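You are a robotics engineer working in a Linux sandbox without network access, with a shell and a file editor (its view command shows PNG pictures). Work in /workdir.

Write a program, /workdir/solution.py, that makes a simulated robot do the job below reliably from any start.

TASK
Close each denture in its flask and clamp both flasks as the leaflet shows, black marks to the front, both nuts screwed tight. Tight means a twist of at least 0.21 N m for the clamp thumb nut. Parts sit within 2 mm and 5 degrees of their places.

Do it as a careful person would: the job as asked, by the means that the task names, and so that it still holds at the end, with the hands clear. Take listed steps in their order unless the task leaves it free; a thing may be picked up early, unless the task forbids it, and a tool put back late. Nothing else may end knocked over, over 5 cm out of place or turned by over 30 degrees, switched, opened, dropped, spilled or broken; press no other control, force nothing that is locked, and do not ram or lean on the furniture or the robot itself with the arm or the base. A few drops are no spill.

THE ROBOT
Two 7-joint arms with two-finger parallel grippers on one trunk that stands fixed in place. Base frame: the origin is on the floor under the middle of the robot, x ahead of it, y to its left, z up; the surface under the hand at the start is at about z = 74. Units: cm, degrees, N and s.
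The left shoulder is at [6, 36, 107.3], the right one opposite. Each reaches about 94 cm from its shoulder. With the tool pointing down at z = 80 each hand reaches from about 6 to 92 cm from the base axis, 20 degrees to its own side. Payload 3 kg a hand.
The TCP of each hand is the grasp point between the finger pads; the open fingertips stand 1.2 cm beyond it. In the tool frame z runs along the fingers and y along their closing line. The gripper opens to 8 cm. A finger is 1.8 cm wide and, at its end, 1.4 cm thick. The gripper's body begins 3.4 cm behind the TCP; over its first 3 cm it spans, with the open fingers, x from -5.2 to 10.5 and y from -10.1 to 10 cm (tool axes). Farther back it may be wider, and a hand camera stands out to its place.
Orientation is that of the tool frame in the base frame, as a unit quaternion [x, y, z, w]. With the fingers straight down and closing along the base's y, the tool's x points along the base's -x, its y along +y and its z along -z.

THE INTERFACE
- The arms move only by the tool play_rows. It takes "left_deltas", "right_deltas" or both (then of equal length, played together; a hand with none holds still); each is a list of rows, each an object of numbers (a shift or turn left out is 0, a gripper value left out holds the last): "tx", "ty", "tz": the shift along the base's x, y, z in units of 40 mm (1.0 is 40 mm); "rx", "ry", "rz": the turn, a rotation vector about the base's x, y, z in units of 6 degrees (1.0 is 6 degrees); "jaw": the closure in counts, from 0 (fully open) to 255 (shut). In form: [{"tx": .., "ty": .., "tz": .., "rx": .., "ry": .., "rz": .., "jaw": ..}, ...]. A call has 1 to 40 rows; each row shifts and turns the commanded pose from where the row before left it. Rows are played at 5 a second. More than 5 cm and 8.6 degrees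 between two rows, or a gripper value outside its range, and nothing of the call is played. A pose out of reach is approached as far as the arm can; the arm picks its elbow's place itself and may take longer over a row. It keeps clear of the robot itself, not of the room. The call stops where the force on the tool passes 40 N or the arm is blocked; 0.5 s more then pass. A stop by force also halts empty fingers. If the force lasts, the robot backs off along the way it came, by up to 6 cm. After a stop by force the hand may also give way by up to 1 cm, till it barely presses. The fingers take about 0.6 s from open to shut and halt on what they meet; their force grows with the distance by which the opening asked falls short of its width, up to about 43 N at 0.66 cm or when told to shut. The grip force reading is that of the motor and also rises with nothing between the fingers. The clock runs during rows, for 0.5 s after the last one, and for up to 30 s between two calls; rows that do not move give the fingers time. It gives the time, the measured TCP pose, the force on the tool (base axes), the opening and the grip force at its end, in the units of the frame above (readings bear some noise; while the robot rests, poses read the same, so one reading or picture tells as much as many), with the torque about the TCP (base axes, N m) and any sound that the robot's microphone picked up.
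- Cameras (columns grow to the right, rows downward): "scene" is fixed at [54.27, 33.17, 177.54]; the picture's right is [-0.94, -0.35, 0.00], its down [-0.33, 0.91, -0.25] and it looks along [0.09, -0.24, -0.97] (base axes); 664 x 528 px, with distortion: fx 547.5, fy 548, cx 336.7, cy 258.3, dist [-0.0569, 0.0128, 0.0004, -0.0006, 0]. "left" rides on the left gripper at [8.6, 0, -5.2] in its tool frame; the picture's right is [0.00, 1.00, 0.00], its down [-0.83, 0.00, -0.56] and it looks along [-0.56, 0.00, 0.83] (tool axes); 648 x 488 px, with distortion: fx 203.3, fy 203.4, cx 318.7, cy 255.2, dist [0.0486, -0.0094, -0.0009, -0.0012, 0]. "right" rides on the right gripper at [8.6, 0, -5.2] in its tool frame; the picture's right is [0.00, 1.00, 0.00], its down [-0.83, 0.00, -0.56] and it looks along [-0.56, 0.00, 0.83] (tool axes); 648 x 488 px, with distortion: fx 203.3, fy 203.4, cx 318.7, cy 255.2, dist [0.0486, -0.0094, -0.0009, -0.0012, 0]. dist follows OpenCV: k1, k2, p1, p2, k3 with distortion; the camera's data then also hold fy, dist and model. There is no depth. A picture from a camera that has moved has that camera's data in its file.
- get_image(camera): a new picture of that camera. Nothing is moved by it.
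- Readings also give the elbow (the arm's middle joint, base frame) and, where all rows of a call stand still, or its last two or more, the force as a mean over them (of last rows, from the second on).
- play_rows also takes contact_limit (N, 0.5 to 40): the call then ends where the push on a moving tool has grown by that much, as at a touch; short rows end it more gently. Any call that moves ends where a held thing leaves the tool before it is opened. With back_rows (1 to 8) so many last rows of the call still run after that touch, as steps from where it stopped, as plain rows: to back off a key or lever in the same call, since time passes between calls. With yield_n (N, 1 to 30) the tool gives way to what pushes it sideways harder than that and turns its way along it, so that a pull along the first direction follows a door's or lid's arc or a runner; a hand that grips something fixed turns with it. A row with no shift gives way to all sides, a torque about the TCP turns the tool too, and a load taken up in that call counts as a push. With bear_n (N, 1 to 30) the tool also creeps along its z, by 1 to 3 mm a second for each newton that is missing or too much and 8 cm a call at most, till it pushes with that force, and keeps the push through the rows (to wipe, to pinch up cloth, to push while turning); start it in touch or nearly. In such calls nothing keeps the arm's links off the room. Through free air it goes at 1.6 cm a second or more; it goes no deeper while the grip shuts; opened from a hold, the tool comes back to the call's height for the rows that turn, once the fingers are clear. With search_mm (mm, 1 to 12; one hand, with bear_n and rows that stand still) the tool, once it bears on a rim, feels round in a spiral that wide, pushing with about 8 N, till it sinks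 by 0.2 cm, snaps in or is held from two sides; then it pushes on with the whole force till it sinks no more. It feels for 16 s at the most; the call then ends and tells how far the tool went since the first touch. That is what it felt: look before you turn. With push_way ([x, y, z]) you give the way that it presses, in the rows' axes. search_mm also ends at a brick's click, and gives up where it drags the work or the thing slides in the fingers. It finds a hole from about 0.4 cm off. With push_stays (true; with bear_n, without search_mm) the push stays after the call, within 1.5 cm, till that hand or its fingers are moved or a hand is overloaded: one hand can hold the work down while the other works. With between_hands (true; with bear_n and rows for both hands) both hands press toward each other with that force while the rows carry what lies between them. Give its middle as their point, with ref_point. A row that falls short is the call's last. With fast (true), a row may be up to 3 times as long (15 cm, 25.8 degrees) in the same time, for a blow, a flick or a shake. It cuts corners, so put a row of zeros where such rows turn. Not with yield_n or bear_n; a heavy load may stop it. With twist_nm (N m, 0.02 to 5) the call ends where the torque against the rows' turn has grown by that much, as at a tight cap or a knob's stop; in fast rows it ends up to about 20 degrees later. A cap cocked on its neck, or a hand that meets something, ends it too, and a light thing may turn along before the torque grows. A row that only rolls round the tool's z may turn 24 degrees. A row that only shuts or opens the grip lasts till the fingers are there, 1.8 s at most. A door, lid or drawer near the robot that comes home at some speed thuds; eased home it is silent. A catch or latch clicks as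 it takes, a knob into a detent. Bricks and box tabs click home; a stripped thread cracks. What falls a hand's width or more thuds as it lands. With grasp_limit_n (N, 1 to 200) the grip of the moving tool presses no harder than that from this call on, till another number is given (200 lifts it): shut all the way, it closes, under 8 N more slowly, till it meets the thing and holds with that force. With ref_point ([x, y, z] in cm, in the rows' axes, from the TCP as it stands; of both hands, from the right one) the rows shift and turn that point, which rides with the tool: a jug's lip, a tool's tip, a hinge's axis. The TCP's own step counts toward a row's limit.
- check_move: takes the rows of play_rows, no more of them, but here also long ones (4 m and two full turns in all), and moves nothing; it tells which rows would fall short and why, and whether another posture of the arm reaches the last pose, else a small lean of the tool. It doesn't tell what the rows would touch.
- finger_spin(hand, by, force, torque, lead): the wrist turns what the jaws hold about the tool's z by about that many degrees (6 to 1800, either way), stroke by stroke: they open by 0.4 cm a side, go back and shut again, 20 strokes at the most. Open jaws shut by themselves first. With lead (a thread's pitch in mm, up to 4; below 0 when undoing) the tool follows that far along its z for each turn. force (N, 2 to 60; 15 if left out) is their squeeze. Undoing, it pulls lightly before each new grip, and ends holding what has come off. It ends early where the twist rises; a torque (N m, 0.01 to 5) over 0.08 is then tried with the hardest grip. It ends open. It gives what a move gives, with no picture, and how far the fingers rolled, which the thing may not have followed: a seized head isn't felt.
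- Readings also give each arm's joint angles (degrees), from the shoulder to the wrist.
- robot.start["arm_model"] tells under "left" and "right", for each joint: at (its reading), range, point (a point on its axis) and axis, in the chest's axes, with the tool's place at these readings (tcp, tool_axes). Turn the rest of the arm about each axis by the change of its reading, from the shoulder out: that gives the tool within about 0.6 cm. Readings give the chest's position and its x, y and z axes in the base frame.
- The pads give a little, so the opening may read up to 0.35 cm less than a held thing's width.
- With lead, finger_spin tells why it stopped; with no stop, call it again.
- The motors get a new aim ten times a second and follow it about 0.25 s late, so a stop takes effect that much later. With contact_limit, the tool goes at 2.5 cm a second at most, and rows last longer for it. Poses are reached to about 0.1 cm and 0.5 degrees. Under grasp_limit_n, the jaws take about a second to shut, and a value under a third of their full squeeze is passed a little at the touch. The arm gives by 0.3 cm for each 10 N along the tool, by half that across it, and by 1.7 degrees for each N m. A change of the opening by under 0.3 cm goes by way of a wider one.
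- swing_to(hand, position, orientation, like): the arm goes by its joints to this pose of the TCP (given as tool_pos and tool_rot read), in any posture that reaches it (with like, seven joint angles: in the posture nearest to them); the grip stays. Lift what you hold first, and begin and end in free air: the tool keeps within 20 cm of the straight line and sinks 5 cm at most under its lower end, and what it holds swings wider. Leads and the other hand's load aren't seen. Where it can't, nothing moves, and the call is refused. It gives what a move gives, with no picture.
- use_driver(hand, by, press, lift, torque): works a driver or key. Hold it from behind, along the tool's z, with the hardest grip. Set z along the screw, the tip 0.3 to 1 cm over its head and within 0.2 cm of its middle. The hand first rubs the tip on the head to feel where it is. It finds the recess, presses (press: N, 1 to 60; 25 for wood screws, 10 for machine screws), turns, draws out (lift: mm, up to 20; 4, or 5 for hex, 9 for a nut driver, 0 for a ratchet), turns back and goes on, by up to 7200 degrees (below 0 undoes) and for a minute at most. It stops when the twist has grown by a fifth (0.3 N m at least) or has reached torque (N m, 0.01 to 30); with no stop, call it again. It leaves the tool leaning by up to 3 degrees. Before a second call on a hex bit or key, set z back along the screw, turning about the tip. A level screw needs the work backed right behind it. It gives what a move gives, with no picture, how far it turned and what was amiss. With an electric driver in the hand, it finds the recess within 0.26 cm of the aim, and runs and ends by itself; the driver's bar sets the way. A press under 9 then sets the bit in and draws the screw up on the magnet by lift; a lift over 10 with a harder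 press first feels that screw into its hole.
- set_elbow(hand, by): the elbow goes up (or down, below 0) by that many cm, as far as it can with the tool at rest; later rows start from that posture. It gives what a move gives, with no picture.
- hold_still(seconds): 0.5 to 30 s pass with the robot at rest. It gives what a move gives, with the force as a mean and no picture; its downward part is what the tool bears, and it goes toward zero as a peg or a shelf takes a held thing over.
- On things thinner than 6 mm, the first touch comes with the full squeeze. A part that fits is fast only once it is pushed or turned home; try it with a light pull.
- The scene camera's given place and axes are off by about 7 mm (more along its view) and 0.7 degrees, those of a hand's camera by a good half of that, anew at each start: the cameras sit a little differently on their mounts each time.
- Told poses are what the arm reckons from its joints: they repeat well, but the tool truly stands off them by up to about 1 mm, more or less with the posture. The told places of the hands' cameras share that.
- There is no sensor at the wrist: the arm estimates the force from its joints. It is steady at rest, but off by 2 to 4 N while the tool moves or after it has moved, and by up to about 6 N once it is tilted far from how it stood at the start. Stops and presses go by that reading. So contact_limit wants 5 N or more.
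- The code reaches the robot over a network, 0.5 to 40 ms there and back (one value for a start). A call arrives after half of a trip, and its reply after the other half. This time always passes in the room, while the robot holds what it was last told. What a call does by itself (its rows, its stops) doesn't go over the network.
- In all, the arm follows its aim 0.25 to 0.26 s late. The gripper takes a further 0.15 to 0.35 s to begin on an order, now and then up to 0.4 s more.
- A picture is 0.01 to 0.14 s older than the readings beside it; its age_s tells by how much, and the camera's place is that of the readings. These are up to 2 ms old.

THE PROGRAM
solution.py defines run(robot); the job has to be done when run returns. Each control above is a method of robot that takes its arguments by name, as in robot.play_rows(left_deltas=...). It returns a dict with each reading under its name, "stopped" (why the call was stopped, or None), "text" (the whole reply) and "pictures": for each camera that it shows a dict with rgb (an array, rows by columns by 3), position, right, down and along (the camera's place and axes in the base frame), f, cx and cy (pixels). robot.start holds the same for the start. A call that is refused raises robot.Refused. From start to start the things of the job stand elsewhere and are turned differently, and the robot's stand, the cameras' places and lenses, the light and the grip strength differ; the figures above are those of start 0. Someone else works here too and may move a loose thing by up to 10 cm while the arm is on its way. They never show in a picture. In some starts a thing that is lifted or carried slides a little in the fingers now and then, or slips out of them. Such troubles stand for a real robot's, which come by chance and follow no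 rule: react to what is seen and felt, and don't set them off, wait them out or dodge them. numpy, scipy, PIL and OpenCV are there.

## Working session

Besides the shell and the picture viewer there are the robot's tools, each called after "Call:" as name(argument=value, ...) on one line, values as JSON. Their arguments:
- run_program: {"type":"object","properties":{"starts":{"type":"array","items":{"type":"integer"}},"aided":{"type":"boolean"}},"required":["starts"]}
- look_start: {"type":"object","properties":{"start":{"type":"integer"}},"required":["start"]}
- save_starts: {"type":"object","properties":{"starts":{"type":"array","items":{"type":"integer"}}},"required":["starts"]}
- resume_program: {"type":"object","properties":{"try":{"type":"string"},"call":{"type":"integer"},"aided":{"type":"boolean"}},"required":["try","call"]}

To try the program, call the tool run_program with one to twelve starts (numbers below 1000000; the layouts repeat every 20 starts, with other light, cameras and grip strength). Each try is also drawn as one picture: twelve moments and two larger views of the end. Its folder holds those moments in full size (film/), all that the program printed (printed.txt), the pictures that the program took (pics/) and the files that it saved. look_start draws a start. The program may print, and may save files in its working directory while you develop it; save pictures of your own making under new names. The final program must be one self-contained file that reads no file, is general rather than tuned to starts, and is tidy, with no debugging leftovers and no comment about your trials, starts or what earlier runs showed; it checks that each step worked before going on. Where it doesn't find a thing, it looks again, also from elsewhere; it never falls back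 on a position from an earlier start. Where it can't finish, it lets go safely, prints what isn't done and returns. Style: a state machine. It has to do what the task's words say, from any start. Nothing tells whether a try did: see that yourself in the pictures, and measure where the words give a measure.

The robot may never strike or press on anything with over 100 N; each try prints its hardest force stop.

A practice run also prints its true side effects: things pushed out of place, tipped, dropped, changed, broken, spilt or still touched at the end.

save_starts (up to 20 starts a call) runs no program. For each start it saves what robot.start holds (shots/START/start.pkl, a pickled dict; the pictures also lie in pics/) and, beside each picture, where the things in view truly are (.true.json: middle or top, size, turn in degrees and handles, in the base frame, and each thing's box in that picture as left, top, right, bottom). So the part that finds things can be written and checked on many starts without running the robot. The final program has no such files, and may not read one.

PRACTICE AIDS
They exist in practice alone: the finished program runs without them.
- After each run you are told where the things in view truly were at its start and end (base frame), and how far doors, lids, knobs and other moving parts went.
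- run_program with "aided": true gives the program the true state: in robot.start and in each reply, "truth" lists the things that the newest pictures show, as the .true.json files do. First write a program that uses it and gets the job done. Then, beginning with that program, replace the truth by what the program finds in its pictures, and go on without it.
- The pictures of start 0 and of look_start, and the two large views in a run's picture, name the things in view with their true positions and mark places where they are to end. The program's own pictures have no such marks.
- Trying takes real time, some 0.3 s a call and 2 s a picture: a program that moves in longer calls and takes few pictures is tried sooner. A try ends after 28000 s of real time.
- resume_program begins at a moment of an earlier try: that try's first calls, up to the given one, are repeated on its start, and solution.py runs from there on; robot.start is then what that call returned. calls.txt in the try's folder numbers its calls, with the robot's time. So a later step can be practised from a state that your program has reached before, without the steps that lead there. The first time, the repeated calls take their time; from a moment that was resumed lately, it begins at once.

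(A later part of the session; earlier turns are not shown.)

```bash
cd /workdir && cat resume && cat src/z_debug.py && cat build && ls runs 2>/dev/null | tail -5; ls
```

```text
#!/bin/bash
# resume RUN N [state] : debug build that starts from the snapshot after N calls
cd /workdir; ./build >/dev/null
./py - "$@" >> solution.py <<'P'
import sys,glob,pickle
d=sorted(glob.glob('/workdir/runs/'+sys.argv[1]))[-1]; n=int(sys.argv[2]); rec,snaps=pickle.load(open(d+'/rec.pkl','rb'))
c=[x for x in snaps if x[0]==n]; want=sys.argv[3] if len(sys.argv)>3 else None
k,name,st=([x for x in c if x[1]==want] or c)[-1]
s=pickle.load(open('/workdir/shots/0/start.pkl','rb'))
for a in st['arms']: a[4].pop('truth',0); a[4].pop('text',0); a[4].pop('arm_model',0)
print(f"_RESUME = '{pickle.dumps((want or name,st)).hex()}'\n_START = '{pickle.dumps({'arm_model':s['arm_model']}).hex()}'")
print(d,k,want or name,file=sys.stderr)
P


# ---- development only
import pickle as _pk, time as _tm, traceback as _tb
np.set_printoptions(precision=2, suppress=True, linewidth=200)
_LOG = []; _REC = []; _TRUTH = []; _SNAP = []; _J = []; _SEEN = {}
def _log(*a): _LOG.append(f"{len(_REC):4d} " + " ".join(str(x) for x in a))
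def _tname(p): return {'yellow spring': 'yellow clamp spring', 'black nut': 'clamp thumb nut', 'clamp base': 'flask clamp base'}.get(p.name, p.name)
def _err(p):
    ts = [t for t in _TRUTH if t['name'] == _tname(p)]
    if not ts or p.pose is None: return ''
    t = min(ts, key=lambda t: np.linalg.norm(t['centre'] - p.middle))
    a = wrapped(heading(p.pose[:3, 0]) - t['yaw']) * bool(p.shape.symmetry)
    h = POST_TOP if p.shape is BASE else p.shape.height + (.6 if p.shape.mark_z else 0)
    return f"ERR {carry(p.pose, [0, 0, h / 2]) - t['centre']} yaw {a:.1f} tilt {tilt(p.pose):.1f}/{t.get('tilt')} true {t['centre']}"
class _Proxy:
    def __init__(s, r): s.r = r; s.start = r.start; s.Refused = r.Refused
    def __getattr__(s, n):
        def f(**k):
            try: o = getattr(s.r, n)(**k)
            except s.Refused as e: _REC.append((n, k, str(e))); _log('REFUSED', e); raise
            d = dict(o); d['pictures'] = {c: {a: b for a, b in p.items() if a != 'rgb'} for c, p in o.get('pictures', {}).items()}
            _REC.append((n, k, d))
            if n == 'get_image' and o.get('truth') is not None: 
                busy = [_tname(j.plan.part) for j in _J if j.plan and j.plan.part.pose is not None and (j.plan.arm.held or j.plan.part.placed)] + ['flask clamp base']
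                for t in o['truth']:
                    old = _SEEN.setdefault(t['name'], [])
                    if all(np.linalg.norm(np.subtract(t['centre'], c)) > .7 for c in old):
                        if len(old) >= (2 if 'clamp' in t['name'] else 1) and t['name'] not in busy and 'shirt' not in t['name'] and _SNAP[-1][1] not in ('park', 'pull'): _log('MOVED', t['name'], old[-2:], '->', t['centre'])
                        old.append(t['centre'])
                _TRUTH[:] = o['truth']
            if n == 'check_move' and 'short' in o['text']: _log('  check', len(next(iter(k.values()))), o['text'][:260])
            extra = [l for l in o['text'].split('\n') if not l.startswith(('time_s', 'left', 'right', 'chest')) and not l.startswith('stop' if n == 'play_rows' else 'stops')]
            if n in ('set_elbow', 'swing_to'): _log('UNWIND', n, o[k['hand'] + '_joint angles'], extra)
            if extra and n in ('play_rows', 'finger_spin'): _log('  ', n, str(extra)[:260])
            return o
        return f
def _wrap(cls, name, after=None, before=None):
    g = getattr(cls, name)
    def f(s, *a, **k):
        if before: before(s, *a)
        o = g(s, *a, **k)
        if after: after(s, o, *a)
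        return o
    f.__name__ = name; setattr(cls, name, f)
def _desc(pl):
    if pl is None: return 'NONE'
    p = pl.part; g = inverse(p.pose) @ pl.tool
    e = Rotation.from_matrix((pl.tool @ inverse(DOWN))[:3, :3]).as_euler('ZXY', degrees=True).round()
    return f"{p.name} {p.middle.round(1)} c{pl.cost:.0f} {pl.arm.hand} {'' if pl.end is None else 'PULL' + str((pl.end - pl.tool)[:2, 3].round(1))} yrp{e} {g[:3, 3].round(1)} o{pl.opening:.1f} {[b.name for b in pl.blockers]} {'direct' * pl.direct} f{p.front:.1f}"
def _state(j):
    sc = j.scene; ix = lambda p: None if p is None else -1 if p is sc.base else sc.parts.index(p)
    return dict(things=[(t.pose, t.placed, t.front) for t in (sc.board, sc.base, *sc.parts)], toppled={i: TOPPLED.index(p.shape) for i, p in enumerate(sc.parts) if p.toppled}, arms=[(a.camera.pose, a.camera.grey, ix(a.held), a.hold, a.reading and {k: v for k, v in a.reading.items() if k not in ('pictures',)}) for a in j.arms],
                plan=j.plan and (ix(j.plan.part), j.arms.index(j.plan.arm), j.plan.tool, j.plan.opening, j.plan.end, j.plan.direct), seat=j.seat, aside=sc.aside)
for _n, _f in list(vars(Job).items()):
    if callable(_f) and _f.__code__.co_argcount == 1 and _f.__doc__ and _n not in ('run', 'stroke', 'hover'):
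        _wrap(Job, _n, before=lambda s, n=_n: (_log(n, f'cpu{_tm.process_time():.0f}') if n in ('survey', 'recover', 'finish', 'slide_base', 'park', 'pull', 'find_front', 'hand_over', 'tip_over') else 0, _SNAP.append((len(_REC), n, _state(s)))))
_wrap(Job, 'choose', lambda s, o: _log('CHOOSE', _desc(s.plan), '->', o.__name__))
_wrap(Job, 'survey', lambda s, o: [_log('MISSING' if p.pose is None else 'TOPPLED' if p.toppled else '   ', p.name, _err(p), f'{p.front:.1f}') for p in (s.scene.base, *s.scene.todo())])
_wrap(Job, 'approach', lambda s, o: _log('  seen', _err(s.plan.part)))
_wrap(Job, 'measure_hold', lambda s, o, arm, v: _log('  hold', arm.hold[:3, 3], f'pitch {tilt(DOWN @ arm.hold):.1f} w{arm.opening} s{support(arm.held, [v], s.scene.known(arm.held))["all"]:.2f}', _err(arm.held)))
_wrap(Scene, 'measure_base', lambda s, o, *a: _log(f'  base s{support(s.base, a[0], s.known(s.base))["all"]:.2f}', _err(s.base)))
_wrap(Arm, 'lower', lambda s, o, z, *a: _log(f'  lower touch={o} above={s.tool[2, 3] - z:.2f} F={s.reading[s.hand + "_contact_force"]}'))
_wrap(Arm, 'search', lambda s, o: _log('  SEARCH', s.reading['stopped']))
_wrap(Arm, 'look', lambda s, o: (_SNAP.append((len(_REC), 'look ' + s.hand, _state(_J[0]))), setattr(s, '_view', o)))
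_wrap(Scene, 'seated', lambda s, o, p: p.placed and _log('  CHECK', o, p.name, min((offset(x, p.pose) for x in s.seats(p)), key=np.linalg.norm), _err(p)))
_wrap(Scene, 'measure_nut', lambda s, o, n, v: _log('     nut', _err(n)))
_init = Setback.__init__
Setback.__init__ = lambda s, m: (_log('SETBACK', m), _init(s, m))[1]
_RESUME = None; _MAIN = Job.run
def run(robot):
    if _RESUME: robot.start.update(_pk.loads(bytes.fromhex(_START)))
    job = Job(_Proxy(robot)); _J[:] = [job]
    if _RESUME:
        name, st = _pk.loads(bytes.fromhex(_RESUME)); sc = job.scene; th = lambda i: None if i is None else sc.base if i < 0 else sc.parts[i]
        for t, v in zip((sc.board, sc.base, *sc.parts), st['things']): t.pose, t.placed, t.front = v
        for a, (cp, g, h, hold, r) in zip(job.arms, st['arms']): a.camera.pose, a.camera.grey, a.held, a.hold, a.meant, a.reading = cp, g, th(h), hold, hold, r
        if st['plan']: i, a, t, o, e, d = st['plan']; job.plan = Plan(0, th(i), job.arms[a], t, o, e, direct=d)
        for i in st.get('toppled', ()): sc.parts[i].shape = TOPPLED[st['toppled'][i]]
        job.seat = st['seat']; sc.aside = st.get('aside', sc.aside)
        job.survey = lambda: (delattr(job, 'survey'), getattr(job, name))[1]
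    try:
        if 'scenario' in globals(): scenario(job)
        if not globals().get('_ONLY'): _MAIN(job)
    except Exception as e: print('CRASH', e); _log(_tb.format_exc())
    _log(f'end cpu{_tm.process_time():.0f}')
    open('log.txt', 'w').write('\n'.join(_LOG) + '\n'); _pk.dump((_REC, _SNAP), open('rec.pkl', 'wb'))
#!/bin/bash
# build        -> with debug wrapper;  build final -> without;  extra python lines can be given in $EXTRA
cd /workdir
if [ "$1" = final ]; then cat src/[a-y]_*.py > solution.py; else cat src/[a-z]_*.py > solution.py; echo "$EXTRA" >> solution.py; fi
python3 -c "import runpy;runpy.run_path('solution.py')['run']" && wc -l solution.py
051_start99
052_start74
053_start74
054_start74
054_start88
build
dev.py
ev
lg
lib0.py
meas.py
pics
py
resume
runs
shots
solution.py
src
start0
tmp
```

```bash
cd /workdir && cat src/f_job.py
```

```text
# ----------------------------------------------------------------------------------- state machine

# Where a hand looks from in a survey: x, y out to its own side from the base, yaw and pitch.
STATIONS = ((62, 8, 0, 0), (62, 28, 0, 0), (79, 24, 0, 0), (64, 4, 0, -25),
            (64, 20, -90, 0), (72, 2, -90, 0), (75, 7, -180, 0))
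MEETING = (62, 0, 103)    # where the hands pass a part between them
HOVER = 4.5 * UP
MOST_SETBACKS = 20
MOST_MOVES = 14     # of any one part


class Job:
    """The state machine: each state is a method that does one step, checks it and returns the next state."""

    def __init__(self, robot):
        self.robot = robot
        self.arms = [Arm(robot, hand) for hand in SIDE]
        self.scene = Scene()
        self.planner = Planner(self.scene, self.arms)
        self.plan = None
        self.waiting = []       # parts that a parked one must leave room for
        self.seat = None        # of the part being placed, in the base's frame
        self.tight = []         # nuts that were found tight since any last turned
        self.unsure = False     # whether things may have moved unseen
        self.unseen = pose()    # where a close look last missed a part
        self.tries = Counter()

    def run(self):
        state = self.survey
        while state:
            try:
                state = state()
            except Exception as setback:    # whatever went wrong, the hands must still let go safely
                print(f"{type(setback).__name__}: {setback}")
                if state == self.finish:
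                    break
                state = self.recover if self.may("setback", MOST_SETBACKS) else self.finish
        if self.scene.todo():
            print("Not done: not in the clamp are", ", ".join(part.name for part in self.scene.todo()))
        print("Both flasks are closed and clamped." if self.clamped() else "Not done: the nuts aren't both tight.")

    # Helpers of the states

    def may(self, step, most):
        self.tries[step] += 1
        return self.tries[step] <= most

    def clamped(self):
        """Whether both nuts got tight, and the first stayed so."""
        return len(self.tight) >= 3

    def other(self, arm):
        return self.arms[arm is self.arms[0]]

    def withdraw(self, arm):
        if not close_to(arm.tool, arm.rest, 1, 5):
            arm.move(*self.planner.way(arm, arm.rest))
        if arm.wound_up:
            arm.unwind()

    def make_ready(self, arm):
        self.withdraw(self.other(arm))
        if arm.wound_up and not arm.held:
            self.withdraw(arm)

    def travel(self, arm, goal, opening=None):
        self.make_ready(arm)
        arm.move(*self.planner.way(arm, goal))
        if opening is not None:
            arm.open(opening)
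        if not close_to(arm.tool, goal, 0.2, 1):
            arm.move(goal, contact_limit=3 * TOUCH_N)

    def look_from(self, arm, tool):
        self.travel(arm, tool, None if arm.held else 8.0)
        return arm.look()

    def measure_hold(self, arm, view):
        arm.hold = self.scene.measure_hold(arm.held, arm.tool, arm.hold, view)

    def measure_base(self, views, height):
        if not self.scene.measure_base(views, height):
            raise Setback("the clamp base isn't where it was")

    def let_go(self, arm):
        """Open a hand that had a load; if that is still in it, first lower it till it rests on something."""
        arm.held.pose, arm.held = None, None
        if arm.opening > 0.5:
            arm.lower(TABLE_Z, 0.3, 2 * TOUCH_N)
        arm.release()

    # States

    def survey(self):
        """Look over the board with both hands and find all that is loose; look from elsewhere if any is missing."""
        scene, views, again = self.scene, [], self.tries["search"]
        aside = bool(again) * (3 * direction(120 * again) + 2 * UP)
        for arm, (x, y, yaw, pitch) in itertools.product(self.arms, STATIONS):
            middle = 0 if scene.base.pose is None else scene.base.pose[1, 3]
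            station = pose(aside + (x, middle + arm.side * y, CLEAR_Z)) @ attitude(arm.side * yaw, pitch)
            views.append(self.look_from(arm, arm.reachable(station)))
            if scene.base.pose is None:
                scene.spot_base(views)
        missing = scene.find_parts(views) if scene.find_clamp(views) else [scene.base]
        if missing:
            print("Not found:", ", ".join(thing.name for thing in missing))
            needed = scene.base in missing or scene.todo()[0] in missing
            if self.may("search", 3 if needed else 1):
                return self.survey
            if needed:
                return self.finish
        self.tries["search"], self.unsure = 0, False
        return self.choose

    def choose(self):
        """Plan for the leaflet's next part; while the base is still light, first fetch those that it shuts in."""
        scene, planner, todo, loose = self.scene, self.planner, self.scene.todo(), self.scene.loose()
        if self.unsure or todo[:1] != loose[:1]:
            return self.survey
        if not todo:
            return self.tighten
        if scene.seated(todo[0]):
            todo[0].placed = True
            return self.choose
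        stranded = planner.stranded(loose if todo == scene.parts else loose[:1])
        self.waiting = stranded or loose[:1]
        planner.blocked, planner.lane = [], [scene.base.pose, scene.home] if scene.aside.any() else []
        if stranded:
            plan = planner.first_fetch(stranded[0])
        elif scene.aside.any():
            plan = planner.first_slide(planner.slides([-scene.aside @ scene.base.pose[:3, 0]]))
        else:
            plan = planner.first_move(loose[0], set(loose), direct=False)
        if not plan:
            print(f"No way to get at the {self.waiting[0].name}")
            planner.refused.clear()
            return self.survey if self.may((self.waiting[0], "way"), 2) else self.finish
        self.plan = plan
        self.make_ready(plan.arm)
        if not plan.arm.can_move(*planner.way(plan.arm, plan.tool), plan.tool):
            planner.refused.append((plan, 0.12))
            return self.choose if self.may("plan", 200) else self.finish
        return self.slide_base if plan.part is scene.base else self.approach

    def slide_base(self):
        """Push the base along the board with a fingertip: out of the way, or back to its place."""
        scene, arm = self.scene, self.plan.arm
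        if not self.may(scene.base, MOST_MOVES):
            return self.finish
        home, stroke = scene.home, (self.plan.end - self.plan.tool)[:3, 3]
        self.hover()
        self.stroke()
        scene.move_base(shifted(scene.base.pose, (arm.tool - self.plan.tool)[:3, 3]))
        arm.move(shifted(arm.tool, 3 * UP), shifted(arm.tool, 10 * UP - 2 * unit(stroke)))
        there = scene.measure_base([arm.look()])
        scene.aside = (scene.base.pose - home)[:3, 3] * (abs(within(scene.base.pose, home[:3, 3])[0]) > 1.5)
        if not there:
            raise Setback("the clamp base isn't where it was pushed to")
        return self.choose

    def approach(self):
        """Look at the part from close by; plan anew if it isn't where it was."""
        plan, part, arm = self.plan, self.plan.part, self.plan.arm
        if not self.may(part, MOST_MOVES):
            return self.finish
        if plan.direct and part.shape.mark_z and part.front < 2 and self.may((part, "front"), 3):
            return self.find_front
        self.hover()
        before, view = part.pose, arm.look()
        if not self.scene.refine(part, [view]):
            if not close_to(before, self.unseen, 0.5, 360):
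                part.pose, self.unseen = None, before
                raise Setback(f"the {part.name} isn't where it was")
            part.pose = before    # a survey has since found it there again, so it only shows badly from here
        if not part.shape.symmetry:
            part.pose = part.pose @ level(0, 0, 0, -offset(before, part.pose)[5])
        if not close_to(before, part.pose, 0.5, 5):
            return self.choose
        plan.tool = part.pose @ inverse(before) @ plan.tool
        return self.grasp if plan.end is None else self.pull

    def find_front(self):
        """Look at a long side of a flask part, to see whether it bears the black mark."""
        part, obstacles = self.plan.part, self.planner.obstacles(self.plan.part)
        turns = np.roll((90, 50, -90, 130, -50, -130), 1 - self.tries[part, "front"])
        for height, turn, arm in itertools.product((6, 10, 14), turns, (self.plan.arm, self.other(self.plan.arm))):
            tool = pose(part.middle + height * UP) @ attitude(heading(part.pose[:3, 0]) + turn)
            if arm.reaches(tool, 0.2) and not arm.hits(tool, 8.0, obstacles, 1.0):
                self.scene.orient(part, [self.look_from(arm, tool)])
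                break
        return self.choose

    def hover(self):
        """Bring the hand over the planned pose; should that fail, the plan and all like it stay refused."""
        self.planner.refused.append((self.plan, 2.0))
        self.travel(self.plan.arm, shifted(self.plan.tool, HOVER), self.plan.opening)
        self.planner.refused.pop()

    def reach_down(self):
        plan, arm = self.plan, self.plan.arm
        self.planner.refused.append((plan, 0.12))
        arm.trim(shifted(plan.tool, HOVER))
        if arm.lower(plan.tool[2, 3], 0.3):
            arm.lower(plan.tool[2, 3], 0.3, 2 * TOUCH_N)    # a light touch may be noise
        if not close_to(arm.tool, plan.tool, 0.3, 2):
            raise Setback(f"the fingers didn't get down to the {plan.part.name}")
        if plan.direct:
            self.planner.refused.pop()

    def stroke(self):
        """Move a fingertip along the planned line, and ease it off what it has moved."""
        arm, shift = self.plan.arm, (self.plan.end - self.plan.tool)[:3, 3]
        self.reach_down()
        if self.plan.bears:
            arm.drag(shift)
        else:
            arm.feel(shift, 0.3, STROKE_N)
            arm.feel(0.4 * UP - 0.8 * unit(shift), 0.3, STROKE_N)

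    def find_again(self, arm, part):
        if not self.scene.find(part, Overhead([arm.look()], part.middle[:2] - 16, part.middle[:2] + 16)):
            raise Setback(f"the {part.name} isn't to be seen where it was left")

    def pull(self):
        """Draw the part nearer with a fingertip."""
        self.stroke()
        self.plan.part.pose = self.plan.trail[-1]
        self.plan.arm.rise(6)
        self.find_again(self.plan.arm, self.plan.part)
        return self.choose

    def grasp(self):
        """Grip the part, lift it a little and see how it sits in the fingers."""
        part, arm = self.plan.part, self.plan.arm
        self.reach_down()
        arm.grip(part)
        arm.rise(2)
        self.measure_hold(arm, arm.look())
        if part.toppled and not part.shape.handle:
            return self.tip_over
        if part.toppled and tilt(DOWN @ arm.hold) < 17:
            return self.hand_over
        return self.place if self.plan.direct else self.park

    def tip_over(self):
        """Have a part that stood on its edge set down so far aslant that it comes to lie flat."""
        part, arm = self.plan.part, self.plan.arm
        middle = carry(arm.hold, UP * part.shape.height / 2)
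        lean = attitude(0, -50 if tilt(DOWN @ arm.hold) < 17 else 22)
        arm.hold = pose(middle) @ inverse(lean) @ pose(-np.hypot(*part.shape.half) * UP)
        part.shape = part.kind
        return self.park

    def hand_over(self):
        """Right a toppled part: hold it out to the other hand, which takes it from its proper top."""
        part, shape, giver, taker = self.plan.part, self.plan.part.shape, self.plan.arm, self.other(self.plan.arm)
        giving, taking = (attitude(-90 * arm.side, tilt(shape.righting) / 2) for arm in (giver, taker))
        if np.array_equal(shape.righting[:3, :3], CROSSWISE):
            giving, giver.hold = attitude(0, 0, -90 * giver.side), squared(giver.hold, shape)
        else:
            giver.hold = aligned(giver.hold, DOWN)
        offered = pose(MEETING) @ giving @ DOWN @ inverse(aligned(giver.hold, DOWN))
        self.measure_hold(giver, self.look_from(giver, offered))
        free_end = -np.sign(inverse(giver.hold)[0, 3]) if shape.symmetry == 180 else 1
        taking = shifted(taking, carry(part.pose, np.multiply(shape.handle, (free_end, 1, 1))))
        taker.open(2 * part.kind.half[1] + 2)
        taker.move(taking @ pose((0, 0, -22)))
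        try:
            taker.trim(taking @ pose((0, 0, -3)))
            if taker.feel(3 * taking[:3, 2], 0.3, 2 * TOUCH_N):
                raise Setback("the hands met")
            taker.grip(Thing(part.name, part.kind, pose=part.pose @ shape.righting))
            self.plan.arm, taker.held, part.shape = taker, part, part.kind
        finally:
            spare = self.other(self.plan.arm)
            spare.release()
            spare.move(spare.tool @ pose((0, 0, -10)))
        self.measure_hold(taker, self.look_from(taker, pose(MEETING) @ attitude(-90 * taker.side)))
        return self.park

    def park(self):
        """Set the held part down where it is in nobody's way and can be grasped for its seat."""
        part, arm = self.plan.part, self.plan.arm
        where = self.planner.parking(arm, [other for other in self.waiting if other is not part])
        if where is None:
            self.let_go(arm)
            return self.survey
        tool = where @ inverse(arm.hold)
        self.planner.bad_spots.append(where[:3, 3])
        self.travel(arm, shifted(tool, 1.5 * UP))
        self.planner.bad_spots.clear()
        arm.lower(tool[2, 3] - 1)
        arm.release()
        part.pose = where
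        arm.rise(4)
        views = [arm.look()]
        if self.scene.refine(part, views) and tilt(part.pose) < 5 and self.scene.recognise(part, views):
            self.scene.orient(part, views)
        else:
            self.find_again(arm, part)
        return self.choose

    def place(self):
        """Line the part up with the clamp by a picture of both, and lower it till it touches."""
        part, arm, base = self.plan.part, self.plan.arm, self.scene.base
        placing = self.planner.placing(arm, part, arm.hold, self.planner.obstacles(part))
        if not placing:
            return self.park
        _, seat, goal = placing
        view = self.look_from(arm, self.planner.entry(part, seat, goal @ inverse(arm.hold))[0])
        self.seat, goal = inverse(base.pose) @ seat, inverse(base.pose) @ goal
        self.measure_hold(arm, view)
        if part.shape is DENTURE and not close_to(arm.hold, arm.meant, 0.35, 6):
            return self.park    # one picture doesn't tell well enough which way a denture has slid
        self.measure_base([view], part.pose[2, 3] - BOARD_Z)
        tool = (base.pose if part.shape in ON_POSTS else self.scene.measure_stack(view)) @ goal @ inverse(arm.hold)
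        front, over = self.planner.entry(part, seat, tool)
        if not close_to(front, arm.tool, 0.4, 3) and self.may((part, "line up"), 5):
            return self.place
        arm.move(front)
        if arm.feel(over[:3, 3] - front[:3, 3], 0.5):
            raise Setback("the hand met something on its way into the clamp")
        arm.trim(over)
        if arm.sink(tool, rolled=tilt(goal) > 1):
            return self.start_nut if part.shape is NUT else self.release
        arm.rise(over[2, 3] - arm.tool[2, 3])
        arm.move(front)
        self.tries[part, "seat"] += 1
        if self.tries[part, "seat"] % 3:
            return self.place
        part.front, self.unsure = 0.0, True
        return self.park

    def release(self):
        """Let go of the seated part."""
        self.plan.arm.release()
        return self.check

    def start_nut(self):
        """Give the nut its first turn on the post."""
        self.plan.arm.spin(360)
        self.seat = shifted(self.seat, -THREAD_PITCH * UP)
        return self.check

    def check(self):
        """Draw the hand out of the clamp and see that the part sits in its place."""
        scene, part, arm = self.scene, self.plan.part, self.plan.arm
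        part.pose, part.placed, scene.latest = scene.base.pose @ self.seat, True, part
        arm.rise(part.shape.height + 1.2)
        views = [arm.look()]
        if part.shape.symmetry:
            arm.move(shifted(arm.tool, -6 * scene.base.pose[:3, 1]))
            views.append(arm.look())
        scene.measure_base(views, self.seat[2, 3])
        if not scene.sits(part, views):
            raise Setback(f"the {part.name} doesn't seem to sit in its place")
        return self.choose

    def tighten(self):
        """Screw the nuts down in turn, so that the bar stays level, till both are on their springs and turn no more."""
        scene, nut = self.scene, self.scene.parts[-1 - self.tries["spin"] % 2]
        if not self.may("spin", 30):
            return self.finish
        arm = min(self.arms, key=lambda arm: arm.stretch(pose(nut.middle) @ DOWN))
        grip = pose(1.5 * UP) @ attitude(heading(nut.middle - arm.shoulder) - 45 * arm.side + 60)
        self.travel(arm, shifted(grip, nut.pose[:3, 3] + 3 * UP), 4.6)
        view = arm.look()
        self.measure_base([view], POST_TOP)
        scene.measure_nut(nut, view)
        arm.trim(shifted(grip, nut.pose[:3, 3] + 2 * UP))
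        arm.lower(nut.pose[2, 3] + 1.5, 0.3)
        before = arm.tool[2, 3]
        tight = arm.spin(600)
        nut.pose = shifted(nut.pose, (arm.tool[2, 3] - before) * UP)
        if tight and nut.pose[2, 3] > BOARD_Z + scene.seat_height(nut) + 0.35:
            arm.spin(-180)    # it has jammed on the thread
            tight = False
        self.tight = self.tight + [nut] if tight else []
        arm.rise(3)
        return self.finish if self.clamped() else self.tighten

    def recover(self):
        """Set down whatever is still held, then look at everything anew."""
        self.unsure = True
        for arm in self.arms:
            arm.call(PAUSE)
            if arm.held and not arm.holds():
                self.let_go(arm)
        return self.park if any(arm.held for arm in self.arms) else self.survey

    def finish(self):
        """Let go of everything and take the hands away."""
        for arm in self.arms:
            if arm.held:
                self.let_go(arm)
            self.withdraw(arm)


def run(robot):
    Job(robot).run()
```

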